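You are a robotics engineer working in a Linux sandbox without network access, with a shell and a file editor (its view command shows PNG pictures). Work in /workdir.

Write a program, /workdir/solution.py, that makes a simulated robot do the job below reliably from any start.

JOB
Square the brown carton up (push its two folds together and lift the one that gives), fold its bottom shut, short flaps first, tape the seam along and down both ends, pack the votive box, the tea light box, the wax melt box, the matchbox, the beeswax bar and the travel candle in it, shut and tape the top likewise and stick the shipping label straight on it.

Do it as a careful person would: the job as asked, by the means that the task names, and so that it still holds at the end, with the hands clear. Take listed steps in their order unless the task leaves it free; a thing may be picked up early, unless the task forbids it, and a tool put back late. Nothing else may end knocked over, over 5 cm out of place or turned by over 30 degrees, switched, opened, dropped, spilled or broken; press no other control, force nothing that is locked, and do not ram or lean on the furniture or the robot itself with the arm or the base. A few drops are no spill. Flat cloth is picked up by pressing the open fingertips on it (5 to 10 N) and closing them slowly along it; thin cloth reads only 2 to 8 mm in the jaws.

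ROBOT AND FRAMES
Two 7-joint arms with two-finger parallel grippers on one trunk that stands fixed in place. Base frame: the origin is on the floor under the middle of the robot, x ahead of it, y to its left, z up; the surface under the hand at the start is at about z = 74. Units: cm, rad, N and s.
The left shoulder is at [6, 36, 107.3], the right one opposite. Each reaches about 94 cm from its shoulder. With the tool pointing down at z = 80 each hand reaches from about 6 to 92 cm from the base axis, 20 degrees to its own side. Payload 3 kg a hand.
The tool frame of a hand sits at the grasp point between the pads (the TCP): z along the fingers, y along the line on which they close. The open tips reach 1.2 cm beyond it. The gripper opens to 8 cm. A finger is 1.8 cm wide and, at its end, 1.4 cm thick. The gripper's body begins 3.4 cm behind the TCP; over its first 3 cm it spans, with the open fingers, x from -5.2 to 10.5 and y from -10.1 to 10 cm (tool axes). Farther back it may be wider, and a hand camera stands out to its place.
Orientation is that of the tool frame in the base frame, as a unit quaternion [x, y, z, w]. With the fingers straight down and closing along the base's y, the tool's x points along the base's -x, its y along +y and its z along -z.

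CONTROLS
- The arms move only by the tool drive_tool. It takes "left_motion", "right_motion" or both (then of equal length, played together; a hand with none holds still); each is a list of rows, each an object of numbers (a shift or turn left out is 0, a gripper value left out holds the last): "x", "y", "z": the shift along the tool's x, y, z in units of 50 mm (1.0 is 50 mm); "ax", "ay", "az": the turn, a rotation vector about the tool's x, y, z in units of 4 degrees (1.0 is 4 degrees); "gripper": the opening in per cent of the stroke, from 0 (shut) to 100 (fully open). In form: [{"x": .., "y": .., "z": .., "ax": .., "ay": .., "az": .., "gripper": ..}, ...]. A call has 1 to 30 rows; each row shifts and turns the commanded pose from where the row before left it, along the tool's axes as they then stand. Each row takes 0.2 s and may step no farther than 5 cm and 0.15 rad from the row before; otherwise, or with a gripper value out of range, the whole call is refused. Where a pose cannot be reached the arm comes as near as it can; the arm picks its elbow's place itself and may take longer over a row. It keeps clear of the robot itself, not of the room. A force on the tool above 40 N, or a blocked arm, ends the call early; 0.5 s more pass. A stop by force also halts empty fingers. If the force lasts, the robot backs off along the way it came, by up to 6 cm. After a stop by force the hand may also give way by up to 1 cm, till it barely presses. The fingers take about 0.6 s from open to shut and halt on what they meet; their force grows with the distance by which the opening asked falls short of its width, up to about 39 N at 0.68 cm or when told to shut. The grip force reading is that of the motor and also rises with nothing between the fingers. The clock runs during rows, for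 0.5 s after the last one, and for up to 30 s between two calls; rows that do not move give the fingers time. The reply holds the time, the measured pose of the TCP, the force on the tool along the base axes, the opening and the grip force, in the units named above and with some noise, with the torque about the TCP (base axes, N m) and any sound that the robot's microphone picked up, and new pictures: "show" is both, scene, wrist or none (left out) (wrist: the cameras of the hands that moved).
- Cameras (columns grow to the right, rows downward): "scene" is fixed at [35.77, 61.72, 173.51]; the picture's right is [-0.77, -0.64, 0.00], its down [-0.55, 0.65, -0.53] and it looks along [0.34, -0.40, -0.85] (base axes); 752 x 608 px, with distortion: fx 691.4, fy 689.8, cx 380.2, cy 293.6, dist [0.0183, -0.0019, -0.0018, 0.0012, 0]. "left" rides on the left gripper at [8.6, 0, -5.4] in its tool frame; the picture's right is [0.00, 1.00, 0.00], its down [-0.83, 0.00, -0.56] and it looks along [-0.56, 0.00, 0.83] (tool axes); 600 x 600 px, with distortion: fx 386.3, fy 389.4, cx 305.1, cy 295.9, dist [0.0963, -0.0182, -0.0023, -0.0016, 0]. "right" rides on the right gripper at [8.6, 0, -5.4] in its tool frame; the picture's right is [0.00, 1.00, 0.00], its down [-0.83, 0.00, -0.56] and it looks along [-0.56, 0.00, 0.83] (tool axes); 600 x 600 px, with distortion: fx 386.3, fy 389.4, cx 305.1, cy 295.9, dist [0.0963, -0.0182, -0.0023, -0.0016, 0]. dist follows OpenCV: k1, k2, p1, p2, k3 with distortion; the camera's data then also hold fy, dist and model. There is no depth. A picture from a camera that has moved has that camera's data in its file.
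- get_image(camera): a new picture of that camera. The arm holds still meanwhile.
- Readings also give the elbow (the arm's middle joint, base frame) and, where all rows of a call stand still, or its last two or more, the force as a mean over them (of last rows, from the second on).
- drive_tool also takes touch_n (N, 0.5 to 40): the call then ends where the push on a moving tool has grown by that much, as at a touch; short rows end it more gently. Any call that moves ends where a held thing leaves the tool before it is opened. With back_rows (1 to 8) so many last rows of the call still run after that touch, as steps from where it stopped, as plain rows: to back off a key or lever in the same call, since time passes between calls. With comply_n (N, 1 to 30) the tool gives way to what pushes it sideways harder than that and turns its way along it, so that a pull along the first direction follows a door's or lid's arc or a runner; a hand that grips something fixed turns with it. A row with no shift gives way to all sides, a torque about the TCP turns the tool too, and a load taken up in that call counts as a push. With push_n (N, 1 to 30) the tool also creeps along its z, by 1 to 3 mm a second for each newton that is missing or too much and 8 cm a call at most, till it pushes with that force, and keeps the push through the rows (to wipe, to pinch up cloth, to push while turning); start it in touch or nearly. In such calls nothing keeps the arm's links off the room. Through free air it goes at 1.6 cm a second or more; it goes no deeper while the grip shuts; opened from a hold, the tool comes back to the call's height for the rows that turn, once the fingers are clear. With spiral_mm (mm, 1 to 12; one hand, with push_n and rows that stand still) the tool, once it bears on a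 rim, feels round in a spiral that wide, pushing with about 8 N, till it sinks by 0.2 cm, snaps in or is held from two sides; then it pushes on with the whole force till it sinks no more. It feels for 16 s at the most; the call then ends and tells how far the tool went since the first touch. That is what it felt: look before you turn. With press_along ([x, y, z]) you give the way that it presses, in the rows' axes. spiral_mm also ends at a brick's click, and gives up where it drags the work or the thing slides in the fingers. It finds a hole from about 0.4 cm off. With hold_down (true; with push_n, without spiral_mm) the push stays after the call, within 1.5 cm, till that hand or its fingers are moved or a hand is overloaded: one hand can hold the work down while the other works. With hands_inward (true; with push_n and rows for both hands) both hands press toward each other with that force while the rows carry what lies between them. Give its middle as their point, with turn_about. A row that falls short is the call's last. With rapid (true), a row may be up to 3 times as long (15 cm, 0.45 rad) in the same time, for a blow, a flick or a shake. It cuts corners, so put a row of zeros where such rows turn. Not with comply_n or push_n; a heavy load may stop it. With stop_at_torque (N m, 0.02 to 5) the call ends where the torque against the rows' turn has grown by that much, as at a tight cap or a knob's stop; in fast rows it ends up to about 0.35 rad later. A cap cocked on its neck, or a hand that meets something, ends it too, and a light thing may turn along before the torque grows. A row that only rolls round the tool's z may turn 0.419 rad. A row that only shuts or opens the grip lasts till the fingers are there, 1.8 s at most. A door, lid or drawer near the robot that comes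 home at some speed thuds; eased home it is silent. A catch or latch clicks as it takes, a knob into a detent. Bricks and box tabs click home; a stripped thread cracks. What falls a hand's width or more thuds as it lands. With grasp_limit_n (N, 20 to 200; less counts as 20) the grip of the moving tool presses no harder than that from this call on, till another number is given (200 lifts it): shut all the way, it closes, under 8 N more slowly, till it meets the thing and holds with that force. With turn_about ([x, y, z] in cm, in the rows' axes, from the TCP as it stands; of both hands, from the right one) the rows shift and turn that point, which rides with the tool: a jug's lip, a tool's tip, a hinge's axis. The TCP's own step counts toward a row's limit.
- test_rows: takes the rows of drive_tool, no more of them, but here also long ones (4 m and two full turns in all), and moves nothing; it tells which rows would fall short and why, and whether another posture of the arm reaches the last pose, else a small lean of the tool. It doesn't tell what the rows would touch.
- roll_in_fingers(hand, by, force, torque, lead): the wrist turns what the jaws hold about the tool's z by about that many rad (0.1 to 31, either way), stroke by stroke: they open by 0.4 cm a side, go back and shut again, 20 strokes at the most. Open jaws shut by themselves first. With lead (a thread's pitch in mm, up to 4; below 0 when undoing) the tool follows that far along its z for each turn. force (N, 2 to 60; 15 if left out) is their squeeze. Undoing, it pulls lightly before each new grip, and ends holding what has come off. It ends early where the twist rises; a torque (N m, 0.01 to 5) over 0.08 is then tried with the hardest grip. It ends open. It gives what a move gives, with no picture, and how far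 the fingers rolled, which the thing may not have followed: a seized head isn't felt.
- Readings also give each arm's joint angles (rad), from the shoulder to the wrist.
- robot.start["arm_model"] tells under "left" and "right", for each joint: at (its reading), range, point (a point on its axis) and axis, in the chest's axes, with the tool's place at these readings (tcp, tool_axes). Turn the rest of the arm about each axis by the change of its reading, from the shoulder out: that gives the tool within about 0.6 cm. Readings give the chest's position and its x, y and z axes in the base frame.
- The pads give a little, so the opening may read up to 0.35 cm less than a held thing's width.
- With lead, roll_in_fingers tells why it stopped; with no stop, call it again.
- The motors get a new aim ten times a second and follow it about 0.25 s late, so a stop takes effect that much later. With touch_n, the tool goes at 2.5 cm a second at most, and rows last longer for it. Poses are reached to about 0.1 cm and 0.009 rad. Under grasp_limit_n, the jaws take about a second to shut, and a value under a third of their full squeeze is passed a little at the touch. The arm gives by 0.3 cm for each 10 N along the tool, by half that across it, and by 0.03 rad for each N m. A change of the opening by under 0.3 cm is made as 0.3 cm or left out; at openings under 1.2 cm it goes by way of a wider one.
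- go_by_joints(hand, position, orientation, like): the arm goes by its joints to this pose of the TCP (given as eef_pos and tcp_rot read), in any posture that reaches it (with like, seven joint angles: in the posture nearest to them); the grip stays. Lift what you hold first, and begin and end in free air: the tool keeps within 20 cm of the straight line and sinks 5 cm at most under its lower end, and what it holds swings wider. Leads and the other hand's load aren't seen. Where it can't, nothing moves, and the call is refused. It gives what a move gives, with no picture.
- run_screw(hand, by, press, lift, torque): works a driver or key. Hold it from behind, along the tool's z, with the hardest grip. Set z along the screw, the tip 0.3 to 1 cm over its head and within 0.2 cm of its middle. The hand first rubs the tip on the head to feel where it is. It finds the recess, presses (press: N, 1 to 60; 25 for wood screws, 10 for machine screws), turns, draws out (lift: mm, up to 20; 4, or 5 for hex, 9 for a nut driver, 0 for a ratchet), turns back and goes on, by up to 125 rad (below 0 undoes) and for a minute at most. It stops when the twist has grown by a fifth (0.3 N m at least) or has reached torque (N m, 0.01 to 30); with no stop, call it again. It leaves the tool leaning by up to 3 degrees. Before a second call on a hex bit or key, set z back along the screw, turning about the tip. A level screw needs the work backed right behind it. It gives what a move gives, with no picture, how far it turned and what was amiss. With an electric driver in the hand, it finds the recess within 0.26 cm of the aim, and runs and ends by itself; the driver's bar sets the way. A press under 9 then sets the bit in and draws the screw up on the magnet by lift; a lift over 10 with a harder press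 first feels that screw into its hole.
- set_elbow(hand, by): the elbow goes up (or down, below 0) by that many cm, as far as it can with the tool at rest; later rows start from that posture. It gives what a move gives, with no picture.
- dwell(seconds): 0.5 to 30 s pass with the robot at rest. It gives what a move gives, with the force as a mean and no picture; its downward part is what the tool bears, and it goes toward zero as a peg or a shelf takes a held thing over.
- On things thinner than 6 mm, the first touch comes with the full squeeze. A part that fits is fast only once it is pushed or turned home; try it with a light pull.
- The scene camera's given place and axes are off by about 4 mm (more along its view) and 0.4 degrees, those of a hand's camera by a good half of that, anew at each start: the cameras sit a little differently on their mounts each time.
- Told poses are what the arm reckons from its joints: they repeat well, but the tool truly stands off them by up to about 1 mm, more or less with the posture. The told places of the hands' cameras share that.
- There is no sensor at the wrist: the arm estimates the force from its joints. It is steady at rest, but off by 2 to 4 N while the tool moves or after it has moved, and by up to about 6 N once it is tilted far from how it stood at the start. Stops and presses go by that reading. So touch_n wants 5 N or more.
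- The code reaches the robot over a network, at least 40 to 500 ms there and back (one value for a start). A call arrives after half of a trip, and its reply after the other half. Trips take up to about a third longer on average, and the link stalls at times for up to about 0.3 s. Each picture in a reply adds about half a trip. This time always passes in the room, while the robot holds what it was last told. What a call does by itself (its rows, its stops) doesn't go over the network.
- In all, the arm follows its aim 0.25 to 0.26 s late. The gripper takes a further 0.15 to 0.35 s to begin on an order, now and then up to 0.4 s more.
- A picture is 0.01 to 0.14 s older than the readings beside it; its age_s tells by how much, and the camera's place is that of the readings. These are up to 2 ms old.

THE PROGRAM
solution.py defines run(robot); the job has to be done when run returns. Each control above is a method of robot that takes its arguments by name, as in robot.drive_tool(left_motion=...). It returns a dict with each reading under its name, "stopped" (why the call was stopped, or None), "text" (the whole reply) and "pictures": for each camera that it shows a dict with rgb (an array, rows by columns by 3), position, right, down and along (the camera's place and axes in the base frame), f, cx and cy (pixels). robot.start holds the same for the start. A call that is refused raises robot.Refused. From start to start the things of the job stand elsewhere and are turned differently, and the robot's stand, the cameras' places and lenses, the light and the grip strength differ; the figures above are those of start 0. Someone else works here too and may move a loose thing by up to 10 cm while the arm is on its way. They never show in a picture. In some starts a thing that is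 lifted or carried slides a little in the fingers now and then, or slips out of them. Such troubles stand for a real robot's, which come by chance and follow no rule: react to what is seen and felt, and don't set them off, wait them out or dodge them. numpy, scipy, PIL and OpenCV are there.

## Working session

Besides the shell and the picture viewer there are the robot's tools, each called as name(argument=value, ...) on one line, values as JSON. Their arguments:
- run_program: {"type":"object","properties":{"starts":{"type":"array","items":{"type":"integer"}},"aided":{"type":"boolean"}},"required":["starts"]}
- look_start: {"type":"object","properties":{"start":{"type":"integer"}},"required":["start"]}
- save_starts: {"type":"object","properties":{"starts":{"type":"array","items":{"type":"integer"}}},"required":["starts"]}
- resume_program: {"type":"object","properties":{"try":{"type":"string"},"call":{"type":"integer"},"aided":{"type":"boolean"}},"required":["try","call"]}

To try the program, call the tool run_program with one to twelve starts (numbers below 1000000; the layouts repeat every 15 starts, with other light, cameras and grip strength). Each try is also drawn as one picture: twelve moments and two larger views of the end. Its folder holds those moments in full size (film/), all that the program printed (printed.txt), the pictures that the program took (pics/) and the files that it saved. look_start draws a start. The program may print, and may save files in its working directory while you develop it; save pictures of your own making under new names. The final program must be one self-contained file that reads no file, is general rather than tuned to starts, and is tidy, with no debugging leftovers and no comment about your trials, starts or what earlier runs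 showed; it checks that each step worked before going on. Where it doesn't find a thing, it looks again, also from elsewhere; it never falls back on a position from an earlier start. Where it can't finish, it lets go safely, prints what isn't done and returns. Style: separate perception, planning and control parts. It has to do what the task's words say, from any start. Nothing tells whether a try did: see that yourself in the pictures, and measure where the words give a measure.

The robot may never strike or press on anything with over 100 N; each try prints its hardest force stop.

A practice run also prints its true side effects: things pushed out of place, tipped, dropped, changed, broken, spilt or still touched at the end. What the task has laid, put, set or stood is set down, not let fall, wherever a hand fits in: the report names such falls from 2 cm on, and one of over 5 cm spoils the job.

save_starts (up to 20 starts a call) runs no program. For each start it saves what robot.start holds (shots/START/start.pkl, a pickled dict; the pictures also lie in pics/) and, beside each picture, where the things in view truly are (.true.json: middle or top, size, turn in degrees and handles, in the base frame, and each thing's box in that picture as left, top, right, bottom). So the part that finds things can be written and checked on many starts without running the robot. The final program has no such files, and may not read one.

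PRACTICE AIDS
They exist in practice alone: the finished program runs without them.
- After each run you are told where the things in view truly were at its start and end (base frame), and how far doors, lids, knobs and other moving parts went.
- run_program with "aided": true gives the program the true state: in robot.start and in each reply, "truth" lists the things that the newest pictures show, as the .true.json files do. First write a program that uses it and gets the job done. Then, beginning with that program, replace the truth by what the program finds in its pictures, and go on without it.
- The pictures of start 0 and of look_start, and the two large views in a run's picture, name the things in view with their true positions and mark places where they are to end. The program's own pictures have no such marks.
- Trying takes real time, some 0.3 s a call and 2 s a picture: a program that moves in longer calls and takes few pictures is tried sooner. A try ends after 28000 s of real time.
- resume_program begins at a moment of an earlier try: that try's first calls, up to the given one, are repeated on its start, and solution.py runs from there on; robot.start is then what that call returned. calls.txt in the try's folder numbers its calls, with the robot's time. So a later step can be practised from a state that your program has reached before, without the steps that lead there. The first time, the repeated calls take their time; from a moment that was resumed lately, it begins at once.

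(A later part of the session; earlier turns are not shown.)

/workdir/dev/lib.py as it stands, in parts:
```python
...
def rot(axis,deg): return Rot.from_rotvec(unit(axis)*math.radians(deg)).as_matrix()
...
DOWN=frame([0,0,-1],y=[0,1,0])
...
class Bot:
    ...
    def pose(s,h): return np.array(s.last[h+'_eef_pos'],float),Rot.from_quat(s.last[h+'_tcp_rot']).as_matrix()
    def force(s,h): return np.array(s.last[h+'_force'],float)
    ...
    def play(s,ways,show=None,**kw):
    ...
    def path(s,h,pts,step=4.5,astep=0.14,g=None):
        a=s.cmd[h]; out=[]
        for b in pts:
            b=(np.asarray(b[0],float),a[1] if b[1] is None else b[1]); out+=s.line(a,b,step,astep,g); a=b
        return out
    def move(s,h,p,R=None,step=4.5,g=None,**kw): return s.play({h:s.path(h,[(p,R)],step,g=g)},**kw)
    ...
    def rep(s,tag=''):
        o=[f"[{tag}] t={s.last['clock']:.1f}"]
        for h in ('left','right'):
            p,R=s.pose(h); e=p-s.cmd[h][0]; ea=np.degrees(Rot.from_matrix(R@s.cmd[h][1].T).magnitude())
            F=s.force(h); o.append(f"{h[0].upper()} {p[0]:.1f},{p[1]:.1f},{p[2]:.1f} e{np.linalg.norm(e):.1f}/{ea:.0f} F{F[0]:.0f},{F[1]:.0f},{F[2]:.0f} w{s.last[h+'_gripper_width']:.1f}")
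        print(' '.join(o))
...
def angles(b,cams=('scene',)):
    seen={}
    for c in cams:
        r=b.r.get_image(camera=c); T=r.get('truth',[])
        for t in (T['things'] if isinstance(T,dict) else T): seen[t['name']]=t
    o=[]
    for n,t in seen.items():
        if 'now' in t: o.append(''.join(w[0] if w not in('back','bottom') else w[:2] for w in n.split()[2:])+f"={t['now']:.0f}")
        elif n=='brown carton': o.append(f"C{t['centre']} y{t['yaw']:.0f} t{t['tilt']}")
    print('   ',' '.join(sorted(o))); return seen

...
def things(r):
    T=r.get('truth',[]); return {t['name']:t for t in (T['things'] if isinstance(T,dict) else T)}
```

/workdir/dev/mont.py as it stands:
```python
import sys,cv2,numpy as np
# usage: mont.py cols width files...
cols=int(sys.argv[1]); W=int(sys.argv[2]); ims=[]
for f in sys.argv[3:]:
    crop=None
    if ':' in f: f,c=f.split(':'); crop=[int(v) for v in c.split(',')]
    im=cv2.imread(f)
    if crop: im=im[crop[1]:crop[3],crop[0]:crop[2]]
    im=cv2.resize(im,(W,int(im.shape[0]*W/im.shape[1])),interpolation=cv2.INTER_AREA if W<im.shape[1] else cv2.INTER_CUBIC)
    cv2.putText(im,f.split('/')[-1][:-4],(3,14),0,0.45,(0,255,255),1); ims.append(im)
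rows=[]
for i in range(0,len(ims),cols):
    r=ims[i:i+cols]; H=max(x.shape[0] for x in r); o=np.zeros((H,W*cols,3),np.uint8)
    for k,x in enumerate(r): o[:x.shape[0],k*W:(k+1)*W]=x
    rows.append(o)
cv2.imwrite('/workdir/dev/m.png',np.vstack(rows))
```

run_program(starts=[1], aided=true)

```text
start 1: the program ran to its end; ended at 82 s after 48 calls; force stops 1, the hardest at 43 N; side effects: none; picture: runs/008_start1/film.png
truly, at the start (base frame, cm): brown carton middle [73.0, 18.0, 74.2], turned -90.0 degrees; votive box middle [73.2, 57.1, 76.1], turned 25.0 degrees; brown carton inside top [68.5, 18.0, 82.3], turned -90.0 degrees; tea light box middle [73.5, 46.4, 75.7], turned -29.0 degrees; wax melt box middle [85.4, 47.4, 75.4], turned -173.0 degrees; matchbox middle [67.3, 34.0, 74.9], turned -155.0 degrees; beeswax bar middle [86.1, 36.8, 75.1], turned -153.0 degrees; travel candle middle [65.2, 56.2, 75.8], turned 12.0 degrees; shipping label middle [77.5, -34.0, 81.5], turned -90.0 degrees; red tape gun middle [73.9, -19.1, 76.9], turned 10.0 degrees; brown carton right bottom flap middle [64.3, -1.0, 74.5], turned to -0.0 degrees (shut 90.0, open 0.0); brown carton right wall middle [73.0, -1.0, 74.5], turned to 2.0 degrees (shut 90.0, open 0.0); brown carton back bottom flap middle [63.9, 2.0, 75.1], turned to 0.0 degrees (shut 90.0, open 0.0); brown carton back wall middle [73.0, 2.0, 75.1], turned to 178.0 degrees (shut 90.0, open 0.0); brown carton right top flap middle [81.7, -1.0, 74.5], turned to -0.0 degrees (shut 90.0, open 0.0); brown carton back top flap middle [82.1, 2.0, 75.1], turned to 0.0 degrees (shut 90.0, open 0.0)
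truly, at the end (base frame, cm): brown carton middle [73.3, 18.6, 74.2], turned -90.0 degrees; votive box middle [73.2, 57.1, 76.1], turned 25.0 degrees; brown carton inside top [68.9, 18.6, 82.3], turned -90.0 degrees; tea light box middle [73.5, 46.4, 75.7], turned -29.0 degrees; wax melt box middle [85.4, 47.4, 75.4], turned -173.0 degrees; matchbox middle [66.0, 37.1, 74.9], turned -140.0 degrees; beeswax bar middle [86.1, 36.8, 75.1], turned -153.0 degrees; travel candle middle [65.2, 56.2, 75.8], turned 12.0 degrees; shipping label middle [77.5, -34.0, 81.5], turned -90.0 degrees; brown carton back wall middle [73.4, 2.6, 75.1], turned to 178.0 degrees (shut 90.0, open 0.0); brown carton back bottom flap middle [64.2, 2.6, 75.1], turned to 0.4 degrees (shut 90.0, open 0.0); brown carton right wall middle [73.4, -0.4, 74.5], turned to 2.0 degrees (shut 90.0, open 0.0); brown carton right bottom flap middle [64.6, -0.4, 74.5], turned to -0.0 degrees (shut 90.0, open 0.0); brown carton back top flap middle [82.5, 2.7, 75.1], turned to 0.4 degrees (shut 90.0, open 0.0); brown carton right top flap middle [82.1, -0.3, 74.5], turned to -0.0 degrees (shut 90.0, open 0.0); red tape gun middle [73.9, -19.1, 76.9], turned 10.0 degrees
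truly, parts that move: brown carton right bottom flap turns from 90 (shut) to 0 (open) degrees: -0 at the start, -0 to -0 on the way, -0 at the end; brown carton right wall turns from 90 (shut) to 0 (open) degrees: 2 at the start, 2 to 2.1 on the way, 2 at the end; brown carton back bottom flap turns from 90 (shut) to 0 (open) degrees: 0 at the start, 0 to 0.4 on the way, 0.4 at the end; brown carton back wall turns from 90 (shut) to 0 (open) degrees: 178 at the start, 178 to 178 on the way, 178 at the end; brown carton right top flap turns from 90 (shut) to 0 (open) degrees: -0 at the start, -0 to -0 on the way, -0 at the end; brown carton back top flap turns from 90 (shut) to 0 (open) degrees: 0 at the start, 0 to 0.4 on the way, 0.4 at the end; brown carton left wall turns from 90 (shut) to 0 (open) degrees: 2 at the start, 2 to 2.1 on the way, 2 at the end; brown carton left bottom flap turns from 90 (shut) to 0 (open) degrees: 0 at the start, 0 to 0.3 on the way, 0.3 at the end
force on the tool passed its limit at 43 N (the readings are from after the
[45] t=19.4 L 73.2,32.4,75.3 e0.1/0 F-0,0,2 w7.0 R 69.9,-5.8,86.2 e0.1/0 F0,-0,2 w0.0
    C[73.3, 20.3, 74.2] y-90 t0 fbof=-0 ftf=-0 lbof=0 ltf=0 lw=2 rbof=-0 rw=2
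[62] t=23.3 L 73.0,32.3,75.3 e0.1/0 F-1,1,1 w7.0 R 69.5,-0.3,88.9 e0.1/0 F-2,-1,0 w0.0
    C[73.3, 18.6, 74.2] y-90 t0 babof=0 baw=178 lbof=0 ltf=0 lw=2 rbof=-0 rw=2
[75] t=27.4 L 73.0,33.9,75.3 e0.1/0 F2,-1,-0 w7.0 R 69.5,3.0,88.3 e0.1/0 F-2,-1,1 w0.0
    C[73.3, 18.6, 74.2] y-90 t0 babof=0 baw=178 lbof=0 ltf=0 lw=2 rbof=-0 rw=2
[90] t=31.3 L 73.0,35.4,75.3 e0.1/0 F-1,1,2 w7.0 R 69.5,7.2,87.3 e0.1/0 F-0,-0,2 w0.0
    C[73.3, 18.6, 74.2] y-90 t0 babof=0 baw=178 lbof=0 ltf=0 lw=2 rbof=-0 rw=2
[leftgone] t=34.0 L 73.0,36.2,100.0 e0.2/0 F0,-0,-1 w7.0 R 69.5,7.2,87.3 e0.1/0 F-1,-0,2 w0.0
    C[73.3, 18.6, 74.2] y-90 t0 babof=0 batf=0 baw=178 fbof=0 lw=2 rbof=-0 rw=2
[105] t=38.1 L 73.0,36.1,100.0 e0.2/0 F-1,1,-1 w7.0 R 69.5,11.3,86.8 e0.1/0 F0,-1,2 w0.0
    C[73.3, 18.6, 74.2] y-90 t0 babof=0 baw=178 fbof=0 lbof=0 lw=2 rbof=-0 rw=2
SHORT right [69.5 15.3 85.1] [69.4 14.  85.7] ['stops so far: 1, the hardest at 43 N']
[120] t=42.0 L 73.0,36.1,100.0 e0.1/0 F-1,2,-1 w7.0 R 69.4,14.1,85.7 e0.1/0 F-1,-1,2 w0.0
    C[73.3, 18.6, 74.2] y-90 t0 babof=0 baw=178 fbof=0 ftf=0 lbof=0 ltf=0 lw=2
SHORT right [69.5 18.6 82.6] [69.4 14.1 85.7] ['stops so far: 1, the hardest at 43 N']
[135] t=44.8 L 73.0,36.1,100.0 e0.1/0 F-1,2,-1 w7.0 R 69.4,14.1,85.7 e0.0/0 F-1,-1,2 w0.0
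    C[73.3, 18.6, 74.2] y-90 t0 babof=0 baw=178 fbof=0 ftf=0 lbof=0 ltf=0 lw=2
[120] t=47.9 L 73.0,36.1,100.0 e0.1/0 F-1,2,-2 w7.0 R 69.3,14.2,85.6 e0.6/0 F-1,-2,2 w0.0
    C[73.3, 18.6, 74.2] y-90 t0 babof=0 baw=178 fbof=0 ftf=0 lbof=0 ltf=0 lw=2
[105] t=51.2 L 73.0,36.1,100.0 e0.1/0 F1,0,0 w7.0 R 69.4,10.3,87.2 e0.7/0 F-1,1,2 w0.0
    C[73.3, 18.6, 74.2] y-90 t0 babof=0 baw=178 fbof=0 lbof=0 lw=2 rbof=-0 rw=2
[90] t=54.7 L 73.0,36.1,100.0 e0.1/0 F1,0,0 w7.0 R 69.3,6.2,87.7 e0.7/0 F0,1,1 w0.0
    C[73.3, 18.6, 74.2] y-90 t0 babof=0 batf=0 baw=178 fbof=0 rbof=-0 rtf=-0 rw=2
[75] t=58.0 L 73.0,36.1,100.0 e0.2/0 F1,0,-0 w7.0 R 69.3,2.1,88.7 e0.7/0 F-0,-1,1 w0.0
    C[73.3, 18.6, 74.2] y-90 t0 babof=0 batf=0 baw=178 fbof=0 rbof=-0 rtf=-0 rw=2
[rel] t=60.1 L 73.0,36.1,100.0 e0.2/0 F-0,2,0 w7.0 R 69.3,-0.9,98.6 e0.7/1 F0,0,2 w0.0
    C[73.3, 18.6, 74.2] y-90 t0 babof=0 batf=0 baw=178 rbof=-0 rtf=-0 rw=2
    C[73.3, 18.6, 74.2] y-90 t0 babof=0 batf=0 baw=178 rbof=-0 rtf=-0 rw=2
```

```bash
cd /workdir/runs/008_start1; head -8 printed.txt; ls pics | grep scene.png | tr '\n' ' '; f=$(ls pics/*scene.png | sed -n 2,4p); python3 ../../dev/mont.py 3 500 $(for x in $f; do echo $x:200,50,600,400; done)
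```

```text
[push] t=7.9 L 73.1,31.0,75.4 e0.6/0 F1,8,2 w7.0 R 69.6,-8.8,75.3 e0.6/0 F-1,-13,3 w0.0
30.1
[10] t=11.3 L 73.1,31.1,75.3 e0.7/0 F2,11,-1 w7.0 R 69.4,-8.6,77.4 e0.2/0 F-2,-14,1 w0.0
    C[73.1, 19.2, 74.7] y-91 t3 baw=178 lbof=0 ltf=0 lw=2 rbof=-0 rw=2
[25] t=15.1 L 73.1,31.5,75.3 e1.1/1 F2,19,-0 w7.0 R 69.6,-7.8,81.5 e0.6/0 F-1,-22,4 w0.0
    C[73.2, 19.6, 75.9] y-90 t9 babof=0 baw=178 lbof=0 ltf=0 lw=2 rbof=-0 rw=2
STOP stopped in row 6 (right hand): the force on the tool passed its limit at 43 N (the readings are from after the
[45] t=19.4 L 73.2,32.4,75.3 e0.1/0 F-0,0,2 w7.0 R 69.9,-5.8,86.2 e0.1/0 F0,-0,2 w0.0
000_scene.png 008_scene.png 011_scene.png 014_scene.png 017_scene.png 020_scene.png 023_scene.png 025_scene.png 028_scene.png 031_scene.png 034_scene.png 037_scene.png 040_scene.png 043_scene.png 046_scene.png 048_scene.png 051_scene.png 
```

View /workdir/dev/m.png

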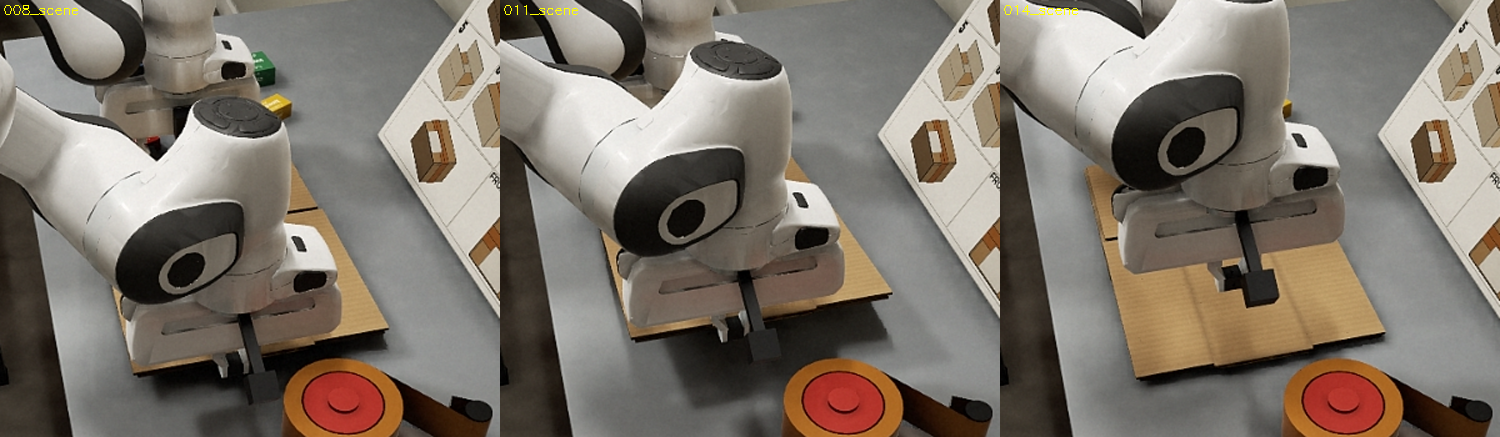

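```bash
cd /workdir; cat > solution.py <<'E'
import sys,os
sys.path.insert(0,'/workdir/dev')
from lib import *
def run(robot):
    b=Bot(robot)
    RL=rot(Z,-90)@DOWN; RR=rot(Z,90)@DOWN; RT=rot(X,-14)@RR
    b.play({'left':b.path('left',[([71,30.4,95],RL),([71,30.4,78],RL)],g=0),'right':b.path('right',[([69.5,-10.4,95],RT),([69.5,-10.4,78],RT)],g=0)})
    b.play({'left':b.path('left',[([71,30.4,75.3],RL)],step=1),'right':b.path('right',[([69.5,-10.4,75.5],RT),([69.5,-9.4,75.5],RT)],step=1)})
    al=list(RT.T@Y)
    b.play({'right':[b.cmd['right']]*6},push_n=15,press_along=al); b.rep('push'); b.cmd['right']=b.pose('right')
    for k in range(3):
        b.play({'right':b.path('right',[(b.cmd['right'][0]+[0,0,1.5],None)],step=0.3)},push_n=15,press_along=al); b.rep('lift'); b.cmd['right']=b.pose('right'); T=angles(b)
    hy=T['brown carton']['centre'][1]-11-0.3; yl=hy+22
    if T['brown carton right wall']['now']<5: return
    def R(a):
        drop=3.5*np.clip((a-62)/23,0,1); Q=rot(X,-14*np.clip((62-a)/30,0,1))@RR; a=math.radians(a)
        return np.array([69.5-1.5*drop/3.5,hy-16*math.cos(a)-0.9,74.75+16*math.sin(a)-drop]),Q
    def L(a): return np.array([71,max(30.4,yl+5.2-5.8/math.tan(math.radians(a))),75.3]),RL
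    a0=T['brown carton right wall']['now']
    for a1 in (30,45,62,75,90):
        A=np.linspace(a0,a1,7)[1:]
        b.play({'right':[R(a) for a in A],'left':[L(a) for a in A]}); b.last=robot.dwell(seconds=0.5); b.rep(a1); angles(b); a0=a1
    b.move('left',[71,36,100]); b.rep('leftgone'); angles(b)
    for a1 in (105,118):
        A=np.linspace(a0,a1,7)[1:]
        b.play({'right':[R(a) for a in A]}); b.last=robot.dwell(seconds=0.5); b.rep(a1); angles(b); a0=a1
    for a1 in (105,90,75):
        A=np.linspace(a0,a1,4)[1:]
        b.play({'right':[(R(a)[0]+[0,-0.5,0.7],RR) for a in A]}); b.last=robot.dwell(seconds=0.5); b.rep(a1); angles(b); a0=a1
    b.move('right',b.cmd['right'][0]+[0,-6,8]); b.rep('rel'); angles(b)
    robot.dwell(seconds=20); angles(b)
E
python3 - <<'E'
s=open('/workdir/dev/lib.py').read()
s=s.replace("""+f"={t['now']:.0f}")""","""+f"={t['now']:.0f}") if ('wall' in n and 'back' not in n) or ('flap' in n and abs(t['now'])>1) else None""")
open('/workdir/dev/lib.py','w').write(s)
E
```

```text
(no output)
```

run_program(starts=[1], aided=true)

```text
start 1: the program ran to its end; ended at 15 s after 9 calls; force stops 0; side effects: pc carton is still touched; pc carton back is still touched; pc carton left is still touched; picture: runs/009_start1/film.png
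truly, at the start (base frame, cm): brown carton middle [73.0, 18.0, 74.2], turned -90.0 degrees; votive box middle [73.2, 57.1, 76.1], turned 25.0 degrees; brown carton inside top [68.5, 18.0, 82.3], turned -90.0 degrees; tea light box middle [73.5, 46.4, 75.7], turned -29.0 degrees; wax melt box middle [85.4, 47.4, 75.4], turned -173.0 degrees; matchbox middle [67.3, 34.0, 74.9], turned -155.0 degrees; beeswax bar middle [86.1, 36.8, 75.1], turned -153.0 degrees; travel candle middle [65.2, 56.2, 75.8], turned 12.0 degrees; shipping label middle [77.5, -34.0, 81.5], turned -90.0 degrees; red tape gun middle [73.9, -19.1, 76.9], turned 10.0 degrees; brown carton right bottom flap middle [64.3, -1.0, 74.5], turned to -0.0 degrees (shut 90.0, open 0.0); brown carton right wall middle [73.0, -1.0, 74.5], turned to 2.0 degrees (shut 90.0, open 0.0); brown carton back bottom flap middle [63.9, 2.0, 75.1], turned to 0.0 degrees (shut 90.0, open 0.0); brown carton back wall middle [73.0, 2.0, 75.1], turned to 178.0 degrees (shut 90.0, open 0.0); brown carton right top flap middle [81.7, -1.0, 74.5], turned to -0.0 degrees (shut 90.0, open 0.0); brown carton back top flap middle [82.1, 2.0, 75.1], turned to 0.0 degrees (shut 90.0, open 0.0)
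truly, at the end (base frame, cm): brown carton middle [73.2, 19.3, 75.5], turned -90.0 degrees; votive box middle [73.2, 57.1, 76.1], turned 25.0 degrees; brown carton inside top [68.8, 20.3, 83.6], turned -90.0 degrees; tea light box middle [73.5, 46.4, 75.7], turned -29.0 degrees; wax melt box middle [85.4, 47.4, 75.4], turned -173.0 degrees; matchbox middle [67.3, 34.0, 74.9], turned -155.0 degrees; beeswax bar middle [86.1, 36.8, 75.1], turned -153.0 degrees; travel candle middle [65.2, 56.2, 75.8], turned 12.0 degrees; shipping label middle [77.5, -34.0, 81.5], turned -90.0 degrees; brown carton left wall middle [73.3, 22.4, 75.8], turned to 2.0 degrees (shut 90.0, open 0.0); brown carton right wall middle [73.1, 0.5, 78.0], turned to 2.0 degrees (shut 90.0, open 0.0); brown carton right bottom flap middle [64.4, 0.5, 78.0], turned to -0.0 degrees (shut 90.0, open 0.0); brown carton left bottom flap middle [64.5, 22.4, 75.8], turned to 0.0 degrees (shut 90.0, open 0.0); brown carton back wall middle [73.1, 3.6, 78.3], turned to 178.0 degrees (shut 90.0, open 0.0); red tape gun middle [73.9, -19.1, 76.9], turned 10.0 degrees; brown carton back bottom flap middle [64.0, 3.6, 78.3], turned to 0.0 degrees (shut 90.0, open 0.0)
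truly, parts that move: brown carton right bottom flap turns from 90 (shut) to 0 (open) degrees: -0 at the start, -0 to -0 on the way, -0 at the end; brown carton right wall turns from 90 (shut) to 0 (open) degrees: 2 at the start, 2 to 2 on the way, 2 at the end; brown carton back bottom flap turns from 90 (shut) to 0 (open) degrees: 0 at the start, 0 to 0 on the way, 0 at the end; brown carton back wall turns from 90 (shut) to 0 (open) degrees: 178 at the start, 178 to 178 on the way, 178 at the end; brown carton right top flap turns from 90 (shut) to 0 (open) degrees: -0 at the start, -0 to -0 on the way, -0 at the end; brown carton back top flap turns from 90 (shut) to 0 (open) degrees: 0 at the start, 0 to 0 on the way, 0 at the end; brown carton left wall turns from 90 (shut) to 0 (open) degrees: 2 at the start, 2 to 2 on the way, 2 at the end; brown carton left bottom flap turns from 90 (shut) to 0 (open) degrees: 0 at the start, 0 to 0 on the way, 0 at the end
[push] t=7.9 L 71.1,31.0,75.4 e0.7/0 F0,9,0 w0.0 R 69.7,-8.7,75.5 e0.7/0 F-1,-13,4 w0.0
[lift] t=9.7 L 71.1,31.2,75.4 e0.8/1 F1,12,-1 w0.0 R 69.6,-8.5,76.8 e0.3/0 F-3,-13,1 w0.0
    C[73.2, 19.3, 74.6] y-90 t2 lw=2 rw=2
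[lift] t=12.1 L 71.1,31.2,75.4 e0.8/1 F1,12,-1 w0.0 R 69.6,-8.3,78.5 e0.2/0 F-2,-14,2 w0.0
    C[73.2, 19.3, 75.0] y-90 t4 lw=2 rw=2
[lift] t=14.5 L 71.1,31.2,75.4 e0.8/1 F1,12,-0 w0.0 R 69.6,-8.2,79.9 e0.1/0 F-1,-14,3 w0.0
    C[73.2, 19.3, 75.5] y-90 t7 lw=2 rw=2
```

```bash
cd /workdir; cat > solution.py <<'E'
import sys,os
sys.path.insert(0,'/workdir/dev')
from lib import *
def run(robot):
    b=Bot(robot)
    RL=rot(Z,-90)@DOWN; RR=rot(Z,90)@DOWN
    b.play({'left':b.path('left',[([71,30.4,95],RL),([71,30.4,78],RL)],g=0),'right':b.path('right',[([70,-10.4,95],RR),([70,-10.4,78],RR)],g=0)})
    b.play({'left':b.path('left',[([71,30.4,75.25],RL)],step=1),'right':b.path('right',[([70,-10.4,75.3],RR),([70,-9.4,75.3],RR)],step=1)})
    al=list(RR.T@Y)
    def st(tag):
        b.cmd['right']=b.pose('right'); T=things(b.last); w=[t['now'] for n,t in T.items() if n.endswith(('right wall','left wall'))]; c=T.get('brown carton',{})
        print(tag,'F',b.force('left')[1:],b.force('right')[1:],np.round(b.pose('left')[0][1:],2),np.round(b.pose('right')[0][1:],2),w,c.get('tilt')); return w and w[0]>6
    for F in (20,30):
        b.play({'right':[b.cmd['right']]*10},push_n=F,press_along=al,show='scene'); st(F)
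    for k in range(6):
        b.play({'right':b.path('right',[(b.cmd['right'][0]+[0,0,0.6],None)],step=0.15)},push_n=30,press_along=al,show='scene')
        if st('lift'): break
E
```

```text
(no output)
```

run_program(starts=[1], aided=true)

```text
start 1: the program ran to its end; ended at 17 s after 7 calls; force stops 0; side effects: pc carton is still touched; pc carton right is still touched; pc carton back is still touched; pc carton left is still touched; picture: runs/010_start1/film.png
truly, at the start (base frame, cm): brown carton middle [73.0, 18.0, 74.2], turned -90.0 degrees; votive box middle [73.2, 57.1, 76.1], turned 25.0 degrees; brown carton inside top [68.5, 18.0, 82.3], turned -90.0 degrees; tea light box middle [73.5, 46.4, 75.7], turned -29.0 degrees; wax melt box middle [85.4, 47.4, 75.4], turned -173.0 degrees; matchbox middle [67.3, 34.0, 74.9], turned -155.0 degrees; beeswax bar middle [86.1, 36.8, 75.1], turned -153.0 degrees; travel candle middle [65.2, 56.2, 75.8], turned 12.0 degrees; shipping label middle [77.5, -34.0, 81.5], turned -90.0 degrees; red tape gun middle [73.9, -19.1, 76.9], turned 10.0 degrees; brown carton right bottom flap middle [64.3, -1.0, 74.5], turned to -0.0 degrees (shut 90.0, open 0.0); brown carton right wall middle [73.0, -1.0, 74.5], turned to 2.0 degrees (shut 90.0, open 0.0); brown carton back bottom flap middle [63.9, 2.0, 75.1], turned to 0.0 degrees (shut 90.0, open 0.0); brown carton back wall middle [73.0, 2.0, 75.1], turned to 178.0 degrees (shut 90.0, open 0.0); brown carton right top flap middle [81.7, -1.0, 74.5], turned to -0.0 degrees (shut 90.0, open 0.0); brown carton back top flap middle [82.1, 2.0, 75.1], turned to 0.0 degrees (shut 90.0, open 0.0)
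truly, at the end (base frame, cm): brown carton middle [73.5, 20.1, 74.2], turned -91.0 degrees; votive box middle [73.2, 57.1, 76.1], turned 25.0 degrees; brown carton inside top [69.0, 20.2, 82.3], turned -91.0 degrees; tea light box middle [73.5, 46.4, 75.7], turned -29.0 degrees; wax melt box middle [85.4, 47.4, 75.4], turned -173.0 degrees; matchbox middle [67.3, 34.0, 74.9], turned -155.0 degrees; beeswax bar middle [86.1, 36.8, 75.1], turned -153.0 degrees; travel candle middle [65.2, 56.2, 75.8], turned 12.0 degrees; shipping label middle [77.5, -34.0, 81.5], turned -90.0 degrees; brown carton left wall middle [73.5, 23.2, 75.6], turned to 7.8 degrees (shut 90.0, open 0.0); brown carton right wall middle [73.2, 1.1, 75.3], turned to 7.8 degrees (shut 90.0, open 0.0); brown carton right bottom flap middle [64.5, 1.3, 75.3], turned to -0.0 degrees (shut 90.0, open 0.0); brown carton left bottom flap middle [64.7, 23.3, 75.6], turned to 0.0 degrees (shut 90.0, open 0.0); brown carton back wall middle [73.3, 4.3, 76.7], turned to 172.2 degrees (shut 90.0, open 0.0); red tape gun middle [73.9, -19.1, 76.9], turned 10.0 degrees; brown carton back bottom flap middle [64.1, 4.4, 76.7], turned to 0.0 degrees (shut 90.0, open 0.0)
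truly, parts that move: brown carton right bottom flap turns from 90 (shut) to 0 (open) degrees: -0 at the start, -0 to -0 on the way, -0 at the end; brown carton right wall turns from 90 (shut) to 0 (open) degrees: 2 at the start, 2 to 7.8 on the way, 7.8 at the end; brown carton back bottom flap turns from 90 (shut) to 0 (open) degrees: 0 at the start, 0 to 0 on the way, 0 at the end; brown carton back wall turns from 90 (shut) to 0 (open) degrees: 178 at the start, 172.2 to 178 on the way, 172.2 at the end; brown carton right top flap turns from 90 (shut) to 0 (open) degrees: -0 at the start, -0 to -0 on the way, -0 at the end; brown carton back top flap turns from 90 (shut) to 0 (open) degrees: 0 at the start, 0 to 0 on the way, 0 at the end; brown carton left wall turns from 90 (shut) to 0 (open) degrees: 2 at the start, 2 to 7.8 on the way, 7.8 at the end; brown carton left bottom flap turns from 90 (shut) to 0 (open) degrees: 0 at the start, 0 to 0 on the way, 0 at the end
20 F [13.7  4.3] [-18.9   4.2] [31.25 75.4 ] [-8.55 75.29] [2.0, 2.0] 0
30 F [26.8  3.5] [-29.6   5.1] [31.93 75.31] [-7.86 75.27] [2.0, 2.0] 0
lift F [27.5  3. ] [-28.4   1.8] [31.98 75.29] [-7.77 75.7 ] [3.3, 3.3] 0
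lift F [28.3  3.1] [-29.3   2.3] [32.03 75.3 ] [-7.68 76.35] [5.5, 5.5] 0
lift F [28.6  3.1] [-29.2   2.4] [32.08 75.31] [-7.6  76.97] [7.8, 7.8] 0
```

```bash
cd /workdir
cat > solution.py <<'E'
import sys,os
sys.path.insert(0,'/workdir/dev')
from lib import *
def run(robot):
    b=Bot(robot)
    RL=rot(Z,-90)@DOWN; RR=rot(Z,90)@DOWN
    b.cmd['left']=(np.array([71,30.4,75.25]),RL)
    al=list(RR.T@Y)
    b.play({'right':b.path('right',[(b.cmd['right'][0]+[0,0,3],None)],step=0.3)},push_n=15,press_along=al); b.rep('lift'); b.cmd['right']=b.pose('right'); T=angles(b)
    hy=7.6; yl=hy+22.2
    def R(a):
        drop=3.5*np.clip((a-62)/23,0,1); a=math.radians(a)
        return np.array([70-2*drop/3.5,hy-16*math.cos(a)-0.9,74.75+16*math.sin(a)-drop]),RR
    def L(a): return np.array([71,max(30.4,yl+5.2-5.8/math.tan(math.radians(a))),75.25]),RL
    a0=T['brown carton right wall']['now']
    for a1 in (30,45,62,75,90):
        A=np.linspace(a0,a1,7)[1:]
        b.play({'right':[R(a) for a in A],'left':[L(a) for a in A]}); b.rep(a1); angles(b); a0=a1
    b.move('left',[71,36,100]); b.rep('leftgone'); angles(b)
    for a1 in (105,118):
        A=np.linspace(a0,a1,7)[1:]
        b.play({'right':[R(a) for a in A]}); b.rep(a1); angles(b); a0=a1
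    for a1 in (105,90,75):
        A=np.linspace(a0,a1,4)[1:]
        b.play({'right':[(R(a)[0]+[0,-0.5,0.7],RR) for a in A]}); b.rep(a1); angles(b); a0=a1
    b.move('right',b.cmd['right'][0]+[0,-6,8]); b.rep('rel'); angles(b)
    robot.dwell(seconds=20); angles(b)
E
```

```text
(no output)
```

resume_program(try="010_start1", call=7, aided=true)

```text
start 1: the program ran to its end; ended at 72 s after 28 calls; force stops 0; side effects: none; picture: runs/011_start1/film.png
truly, at the start (base frame, cm): brown carton middle [73.0, 18.0, 74.2], turned -90.0 degrees; votive box middle [73.2, 57.1, 76.1], turned 25.0 degrees; brown carton inside top [68.5, 18.0, 82.3], turned -90.0 degrees; tea light box middle [73.5, 46.4, 75.7], turned -29.0 degrees; wax melt box middle [85.4, 47.4, 75.4], turned -173.0 degrees; matchbox middle [67.3, 34.0, 74.9], turned -155.0 degrees; beeswax bar middle [86.1, 36.8, 75.1], turned -153.0 degrees; travel candle middle [65.2, 56.2, 75.8], turned 12.0 degrees; shipping label middle [77.5, -34.0, 81.5], turned -90.0 degrees; red tape gun middle [73.9, -19.1, 76.9], turned 10.0 degrees; brown carton right bottom flap middle [64.3, -1.0, 74.5], turned to -0.0 degrees (shut 90.0, open 0.0); brown carton right wall middle [73.0, -1.0, 74.5], turned to 2.0 degrees (shut 90.0, open 0.0); brown carton back bottom flap middle [63.9, 2.0, 75.1], turned to 0.0 degrees (shut 90.0, open 0.0); brown carton back wall middle [73.0, 2.0, 75.1], turned to 178.0 degrees (shut 90.0, open 0.0); brown carton right top flap middle [81.7, -1.0, 74.5], turned to -0.0 degrees (shut 90.0, open 0.0); brown carton back top flap middle [82.1, 2.0, 75.1], turned to 0.0 degrees (shut 90.0, open 0.0)
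truly, at the end (base frame, cm): brown carton middle [75.4, 37.5, 76.3], turned -101.0 degrees; votive box middle [73.2, 57.1, 76.1], turned 25.0 degrees; brown carton inside top [70.6, 37.0, 84.3], turned -101.0 degrees; tea light box middle [74.2, 48.6, 75.7], turned -10.0 degrees; wax melt box middle [85.4, 47.4, 75.4], turned -173.0 degrees; matchbox middle [68.3, 41.8, 74.9], turned -133.0 degrees; beeswax bar middle [86.4, 37.3, 75.1], turned -154.0 degrees; travel candle middle [65.2, 56.2, 75.8], turned 12.0 degrees; shipping label middle [77.5, -34.0, 81.5], turned -90.0 degrees; brown carton left wall middle [76.1, 41.1, 82.2], turned to 35.8 degrees (shut 90.0, open 0.0); brown carton left bottom flap middle [67.5, 42.8, 82.0], turned to 0.1 degrees (shut 90.0, open 0.0); brown carton back wall middle [72.4, 23.3, 83.5], turned to 144.2 degrees (shut 90.0, open 0.0); brown carton back bottom flap middle [63.4, 25.1, 83.3], turned to 0.2 degrees (shut 90.0, open 0.0); brown carton left top flap middle [84.6, 39.3, 82.3], turned to 0.0 degrees (shut 90.0, open 0.0); brown carton back top flap middle [81.3, 21.5, 83.6], turned to 0.1 degrees (shut 90.0, open 0.0); brown carton front bottom flap middle [66.5, 39.4, 76.2], turned to 1.2 degrees (shut 90.0, open 0.0)
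truly, parts that move: brown carton right bottom flap turns from 90 (shut) to 0 (open) degrees: -0 at the start, -0 to -0 on the way, -0 at the end; brown carton right wall turns from 90 (shut) to 0 (open) degrees: 2 at the start, 2 to 95.1 on the way, 35.8 at the end; brown carton back bottom flap turns from 90 (shut) to 0 (open) degrees: 0 at the start, 0 to 0.2 on the way, 0.2 at the end; brown carton back wall turns from 90 (shut) to 0 (open) degrees: 178 at the start, 84.9 to 178 on the way, 144.2 at the end; brown carton right top flap turns from 90 (shut) to 0 (open) degrees: -0 at the start, -0 to -0 on the way, -0 at the end; brown carton back top flap turns from 90 (shut) to 0 (open) degrees: 0 at the start, 0 to 0.1 on the way, 0.1 at the end; brown carton left wall turns from 90 (shut) to 0 (open) degrees: 2 at the start, 2 to 95.1 on the way, 35.8 at the end; brown carton left bottom flap turns from 90 (shut) to 0 (open) degrees: 0 at the start, 0 to 0.1 on the way, 0.1 at the end
[lift] t=20.2 L 71.0,31.1,75.3 e0.8/1 F3,14,2 w0.0 R 70.1,-7.9,80.1 e0.3/1 F-0,-13,3 w0.0
    C[73.5, 19.1, 74.2] y-91 t0 lw=20 rw=20
[30] t=22.8 L 71.0,30.9,75.2 e0.5/0 F2,12,1 w0.0 R 70.0,-6.9,82.9 e0.3/0 F-1,-11,3 w0.0
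    C[73.5, 18.8, 74.2] y-91 t0 lw=31 rw=31
[45] t=25.4 L 71.0,30.9,75.2 e0.5/0 F2,11,1 w0.0 R 70.0,-4.4,86.3 e0.4/0 F-0,-8,6 w0.0
    C[73.5, 18.7, 74.2] y-91 t0 lw=46 rw=46
[62] t=28.0 L 71.2,32.1,75.8 e0.6/1 F2,3,10 w0.0 R 69.9,-0.7,89.1 e0.3/0 F0,-10,5 w0.0
    C[73.5, 18.7, 74.2] y-91 t0 lw=63 rw=63
[75] t=30.7 L 71.2,33.8,75.7 e0.6/1 F1,6,7 w0.0 R 69.0,2.8,89.3 e1.1/1 F4,-10,16 w0.0
    C[73.3, 18.7, 74.2] y-92 t0 lw=76 rw=76
[90] t=33.3 L 71.0,35.3,75.4 e0.4/1 F0,8,3 w0.0 R 67.9,7.0,87.5 e0.4/0 F0,-6,2 w0.0
    C[72.5, 17.9, 74.2] y-93 t0 lw=95 rw=95
[leftgone] t=36.0 L 71.0,36.0,100.0 e0.1/0 F0,0,-0 w0.0 R 67.8,7.2,87.3 e0.6/1 F-0,-0,1 w0.0
    C[72.6, 28.3, 75.5] y-95 t6 lw=61 rw=61
[105] t=38.8 L 71.0,36.0,100.0 e0.0/0 F-0,-0,-0 w0.0 R 67.7,11.4,86.8 e0.7/1 F-0,-4,2 w0.0
    C[73.9, 32.9, 75.7] y-97 t7 lw=59 rw=59
[118] t=41.4 L 71.0,36.0,100.0 e0.0/0 F-0,-0,-0 w0.0 R 67.7,14.8,85.6 e0.7/1 F-1,-2,2 w0.0
    C[75.4, 37.5, 76.3] y-101 t10 lw=53 rw=53
[105] t=43.4 L 71.0,36.0,100.0 e0.0/0 F2,0,-1 w0.0 R 67.7,10.9,87.5 e0.6/1 F-0,0,1 w0.0
    C[75.4, 37.5, 76.3] y-101 t11 lw=36 rw=36
[90] t=45.4 L 71.0,36.0,100.0 e0.0/0 F-0,1,1 w0.0 R 67.8,6.8,88.1 e0.7/1 F-1,1,1 w0.0
    C[75.4, 37.5, 76.3] y-101 t11 lw=36 rw=36
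[75] t=47.5 L 71.0,36.0,100.0 e0.0/0 F-1,1,0 w0.0 R 68.6,2.7,89.0 e0.7/1 F0,-0,1 w0.0
    C[75.4, 37.5, 76.3] y-101 t11 lw=36 rw=36
[rel] t=49.7 L 71.0,36.0,100.0 e0.0/0 F1,-0,1 w0.0 R 68.7,-3.4,97.0 e0.6/1 F-1,0,2 w0.0
    C[75.4, 37.5, 76.3] y-101 t11 fbof=1 lw=36
    C[75.4, 37.5, 76.3] y-101 t11 fbof=1 lw=36
```

```bash
cd /workdir
sed -n 7,22p runs/011_start1/calls.txt | tr '\n' ';'
cat > solution.py <<'E'
import sys,os
sys.path.insert(0,'/workdir/dev')
from lib import *
def run(robot):
    b=Bot(robot)
    RL=rot(Z,-90)@DOWN; RR=rot(Z,90)@DOWN
    b.cmd['left']=(np.array([71,30.4,75.25]),RL)
    al=list(RR.T@Y)
    b.play({'right':b.path('right',[(b.cmd['right'][0]+[0,0,3],None)],step=0.3)},push_n=15,press_along=al); b.cmd['right']=b.pose('right')
    def sh(a): return -13*np.clip((a-45)/45,0,1)
    def R(a,d=0):
        drop=3.9*np.clip((a-66)/22,0,1); r=math.radians(a)
        return np.array([70,7.4+sh(min(a,90))-16*math.cos(r)-0.9,74.75+16*math.sin(r)-drop+d]),RR
    def L(a): return np.array([71,sh(a)+max(30.4,29.8+5.2-5.6/math.tan(math.radians(a))),75.25]),RL
    a0=20
    for a1 in (45,66,90):
        A=np.linspace(a0,a1,12)[1:]
        b.play({'right':[R(a) for a in A],'left':[L(a) for a in A]}); b.rep(a1); angles(b); a0=a1
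    b.move('left',b.cmd['left'][0]+[0,3,2],step=1); b.rep('leftoff');b.move('left',[65,36,100]); angles(b)
    for k in range(3): b.last=robot.dwell(seconds=10); print(b.last['right_force'])
    for a1 in (110,135,160):
        A=np.linspace(a0,a1,9)[1:]
        b.play({'right':[R(a) for a in A]}); b.rep(a1); angles(b); a0=a1
    for a1 in (135,110,90,70):
        A=np.linspace(a0,a1,8)[1:]
        b.play({'right':[(R(a,1)[0]-[0,0.5,0],RR) for a in A]}); b.rep(a1); angles(b); a0=a1
    b.move('right',b.cmd['right'][0]+[0,-6,8]); b.rep('rel'); angles(b)
    robot.dwell(seconds=20); angles(b)
E
```

```text
7 17.2 s drive_tool;8 20.2 s drive_tool;9 20.6 s get_image;10 22.8 s drive_tool;11 23.2 s get_image;12 25.4 s drive_tool;13 25.8 s get_image;14 28.0 s drive_tool;15 28.4 s get_image;16 30.7 s drive_tool;17 31.1 s get_image;18 33.3 s drive_tool;19 33.8 s get_image;20 36.0 s drive_tool;21 36.4 s get_image;22 38.8 s drive_tool;
```

resume_program(try="010_start1", call=7, aided=true)

```text
start 1: the program ran to its end; ended at 111 s after 31 calls; force stops 1, the hardest at 40 N; side effects: none; picture: runs/012_start1/film.png
truly, at the start (base frame, cm): brown carton middle [73.0, 18.0, 74.2], turned -90.0 degrees; votive box middle [73.2, 57.1, 76.1], turned 25.0 degrees; brown carton inside top [68.5, 18.0, 82.3], turned -90.0 degrees; tea light box middle [73.5, 46.4, 75.7], turned -29.0 degrees; wax melt box middle [85.4, 47.4, 75.4], turned -173.0 degrees; matchbox middle [67.3, 34.0, 74.9], turned -155.0 degrees; beeswax bar middle [86.1, 36.8, 75.1], turned -153.0 degrees; travel candle middle [65.2, 56.2, 75.8], turned 12.0 degrees; shipping label middle [77.5, -34.0, 81.5], turned -90.0 degrees; red tape gun middle [73.9, -19.1, 76.9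], turned 10.0 degrees; brown carton right bottom flap middle [64.3, -1.0, 74.5], turned to -0.0 degrees (shut 90.0, open 0.0); brown carton right wall middle [73.0, -1.0, 74.5], turned to 2.0 degrees (shut 90.0, open 0.0); brown carton back bottom flap middle [63.9, 2.0, 75.1], turned to 0.0 degrees (shut 90.0, open 0.0); brown carton back wall middle [73.0, 2.0, 75.1], turned to 178.0 degrees (shut 90.0, open 0.0); brown carton right top flap middle [81.7, -1.0, 74.5], turned to -0.0 degrees (shut 90.0, open 0.0); brown carton back top flap middle [82.1, 2.0, 75.1], turned to 0.0 degrees (shut 90.0, open 0.0)
truly, at the end (base frame, cm): brown carton middle [74.1, 18.1, 74.2], turned -92.0 degrees; votive box middle [73.2, 57.1, 76.1], turned 25.0 degrees; tea light box middle [73.5, 46.4, 75.7], turned -29.0 degrees; wax melt box middle [85.4, 47.4, 75.4], turned -173.0 degrees; matchbox middle [67.3, 34.0, 74.9], turned -155.0 degrees; beeswax bar middle [86.1, 36.8, 75.1], turned -153.0 degrees; travel candle middle [65.2, 56.2, 75.8], turned 12.0 degrees; shipping label middle [77.5, -34.0, 81.5], turned -90.0 degrees; red tape gun middle [73.9, -19.1, 76.9], turned 10.0 degrees; brown carton right wall middle [73.5, -1.0, 74.5], turned to 2.0 degrees (shut 90.0, open 0.0); brown carton right bottom flap middle [64.8, -0.7, 74.4], turned to -0.1 degrees (shut 90.0, open 0.0); brown carton back wall middle [73.6, 2.1, 75.1], turned to 178.0 degrees (shut 90.0, open 0.0); brown carton back bottom flap middle [64.5, 2.3, 75.1], turned to 0.0 degrees (shut 90.0, open 0.0); brown carton left bottom flap middle [65.4, 21.3, 74.8], turned to -0.0 degrees (shut 90.0, open 0.0); brown carton right top flap middle [82.2, -1.2, 74.4], turned to -0.1 degrees (shut 90.0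, open 0.0); brown carton back top flap middle [82.7, 1.8, 75.1], turned to 0.0 degrees (shut 90.0, open 0.0)
truly, parts that move: brown carton right bottom flap turns from 90 (shut) to 0 (open) degrees: -0 at the start, -0.1 to -0 on the way, -0.1 at the end; brown carton right wall turns from 90 (shut) to 0 (open) degrees: 2 at the start, 2 to 58 on the way, 2 at the end; brown carton back bottom flap turns from 90 (shut) to 0 (open) degrees: 0 at the start, 0 to 0 on the way, 0 at the end; brown carton back wall turns from 90 (shut) to 0 (open) degrees: 178 at the start, 122 to 178 on the way, 178 at the end; brown carton right top flap turns from 90 (shut) to 0 (open) degrees: -0 at the start, -0.1 to -0 on the way, -0.1 at the end; brown carton back top flap turns from 90 (shut) to 0 (open) degrees: 0 at the start, 0 to 0 on the way, 0 at the end; brown carton left wall turns from 90 (shut) to 0 (open) degrees: 7.8 at the start, 2 to 58 on the way, 2 at the end; brown carton left bottom flap turns from 90 (shut) to 0 (open) degrees: 0 at the start, 0 to 0 on the way, -0 at the end
[45] t=23.3 L 71.0,30.8,75.2 e0.4/0 F3,10,3 w0.0 R 70.0,-4.5,86.3 e0.4/0 F-0,-9,3 w0.0
    C[73.5, 18.7, 74.2] y-91 t0 lw=47 rw=47
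[66] t=27.0 L 71.3,27.2,75.7 e1.0/2 F2,17,8 w0.0 R 70.0,-6.2,89.4 e0.1/0 F-1,-12,1 w0.0
    C[73.6, 14.9, 74.9] y-91 t4 lw=52 rw=52
STOP stopped in row 9 (left hand): the force on the tool passed its limit at 40 N (the readings are from after the 
[90] t=30.2 L 71.5,25.6,75.9 e0.0/0 F-0,5,4 w1.0 R 70.3,-7.5,88.4 e0.0/0 F0,-6,2 w0.0
    C[73.8, 13.2, 74.2] y-91 t0 lw=58 rw=58
[leftoff] t=32.5 L 71.5,28.5,77.8 e0.1/1 F2,-0,2 w0.0 R 70.3,-7.2,88.5 e0.3/0 F0,-1,2 w0.0
    C[74.0, 17.3, 74.2] y-91 t0 lw=16 rw=16
[0.2, -0.7, 2.1]
[0.2, -0.8, 2.1]
[0.3, -0.8, 2.1]
[110] t=70.1 L 64.9,35.5,100.0 e0.5/1 F-0,2,-1 w0.0 R 69.9,-0.7,86.0 e0.3/0 F0,-1,2 w0.0
    C[74.0, 17.3, 74.2] y-91 t0 lw=16 rw=16
[135] t=73.1 L 64.9,35.5,100.0 e0.5/1 F0,0,-1 w0.0 R 69.9,5.2,82.4 e0.4/0 F-0,0,1 w0.0
    C[74.0, 17.3, 74.2] y-91 t0 lw=16 rw=16
[160] t=76.1 L 64.9,35.5,100.0 e0.5/1 F-0,0,-1 w0.0 R 70.0,8.8,76.5 e0.4/0 F0,-2,4 w0.0
    C[74.1, 18.1, 74.2] y-92 t0 lw=2 rw=2
[135] t=78.9 L 64.9,35.5,100.0 e0.5/1 F1,0,2 w0.0 R 70.0,4.6,83.3 e0.3/0 F-0,-1,2 w0.0
    C[74.1, 18.1, 74.2] y-92 t0 lw=2 rw=2
[110] t=81.7 L 64.9,35.5,100.0 e0.5/1 F1,0,2 w0.0 R 70.0,-1.3,87.0 e0.3/0 F-1,-2,1 w0.0
    C[74.1, 18.1, 74.2] y-92 t0 lw=2 rw=2
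[90] t=84.5 L 64.9,35.5,100.0 e0.5/1 F0,0,0 w0.0 R 70.0,-6.8,88.0 e0.3/0 F-1,1,1 w0.0
    C[74.1, 18.1, 74.2] y-92 t0 lw=2 rw=2
[70] t=87.4 L 64.9,35.5,100.0 e0.5/1 F0,0,-0 w0.0 R 70.0,-6.4,90.2 e0.3/0 F-1,0,2 w0.0
    C[74.1, 18.1, 74.2] y-92 t0 lw=2 rw=2
[rel] t=89.3 L 64.9,35.5,100.0 e0.5/1 F-1,0,1 w0.0 R 70.0,-12.5,98.2 e0.2/0 F-1,-0,2 w0.0
    C[74.1, 18.1, 74.2] y-92 t0 lw=2 rw=2
    C[74.1, 18.1, 74.2] y-92 t0 lw=2 rw=2
```

```bash
cd /workdir
cat > solution.py <<'E'
import sys,os
sys.path.insert(0,'/workdir/dev')
from lib import *
def run(robot):
    b=Bot(robot)
    RL=rot(Z,-90)@DOWN; RR=rot(Z,90)@DOWN
    b.cmd['left']=(np.array([71,30.4,75.25]),RL)
    al=list(RR.T@Y)
    def C(a): r=math.radians(a); return np.array([0,-16*math.cos(r),16*math.sin(r)])
    def arc(a0,a1,n,**kw):
        p=b.cmd['right'][0]; b.play({'right':[(p+C(a)-C(a0),RR) for a in np.linspace(a0,a1,n+1)[1:]]},**kw)
        if kw: b.cmd['right']=b.pose('right')
        b.rep(a1); return angles(b)
    arc(8,20,8,push_n=16,press_along=al); arc(20,45,12,push_n=9,press_along=al)
    b.play({h:b.path(h,[(b.cmd[h][0]+[0,-9,0],None)],step=1.5) for h in b.cmd}); b.rep('shift'); angles(b)
    p=b.cmd['left'][0]; way=[]
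    for t in np.linspace(0,28,7)[1:]:
        Q=rot(X,-t)@RL; r=math.radians(t)
        corner=p+[0,-0.9-1.8*math.sin(r),-1.2+1.8*math.sin(r)]
        way.append((corner-Q@np.array([-0.9,0,1.2]),Q))
    b.play({'left':way}); b.rep('tilt'); angles(b)
    arc(45,80,14,push_n=9,press_along=al)
    b.play({h:b.path(h,[(b.cmd[h][0]+[0,-3,0],None)],step=1) for h in b.cmd}); b.rep('shift'); angles(b)
    b.move('right',b.cmd['right'][0]+[0,0,-2.8],step=0.4); b.rep('slide'); angles(b)
    b.play({'right':[b.cmd['right']]*6},push_n=20); b.cmd['right']=b.pose('right'); b.rep('hook'); angles(b)
E
```

```text
(no output)
```

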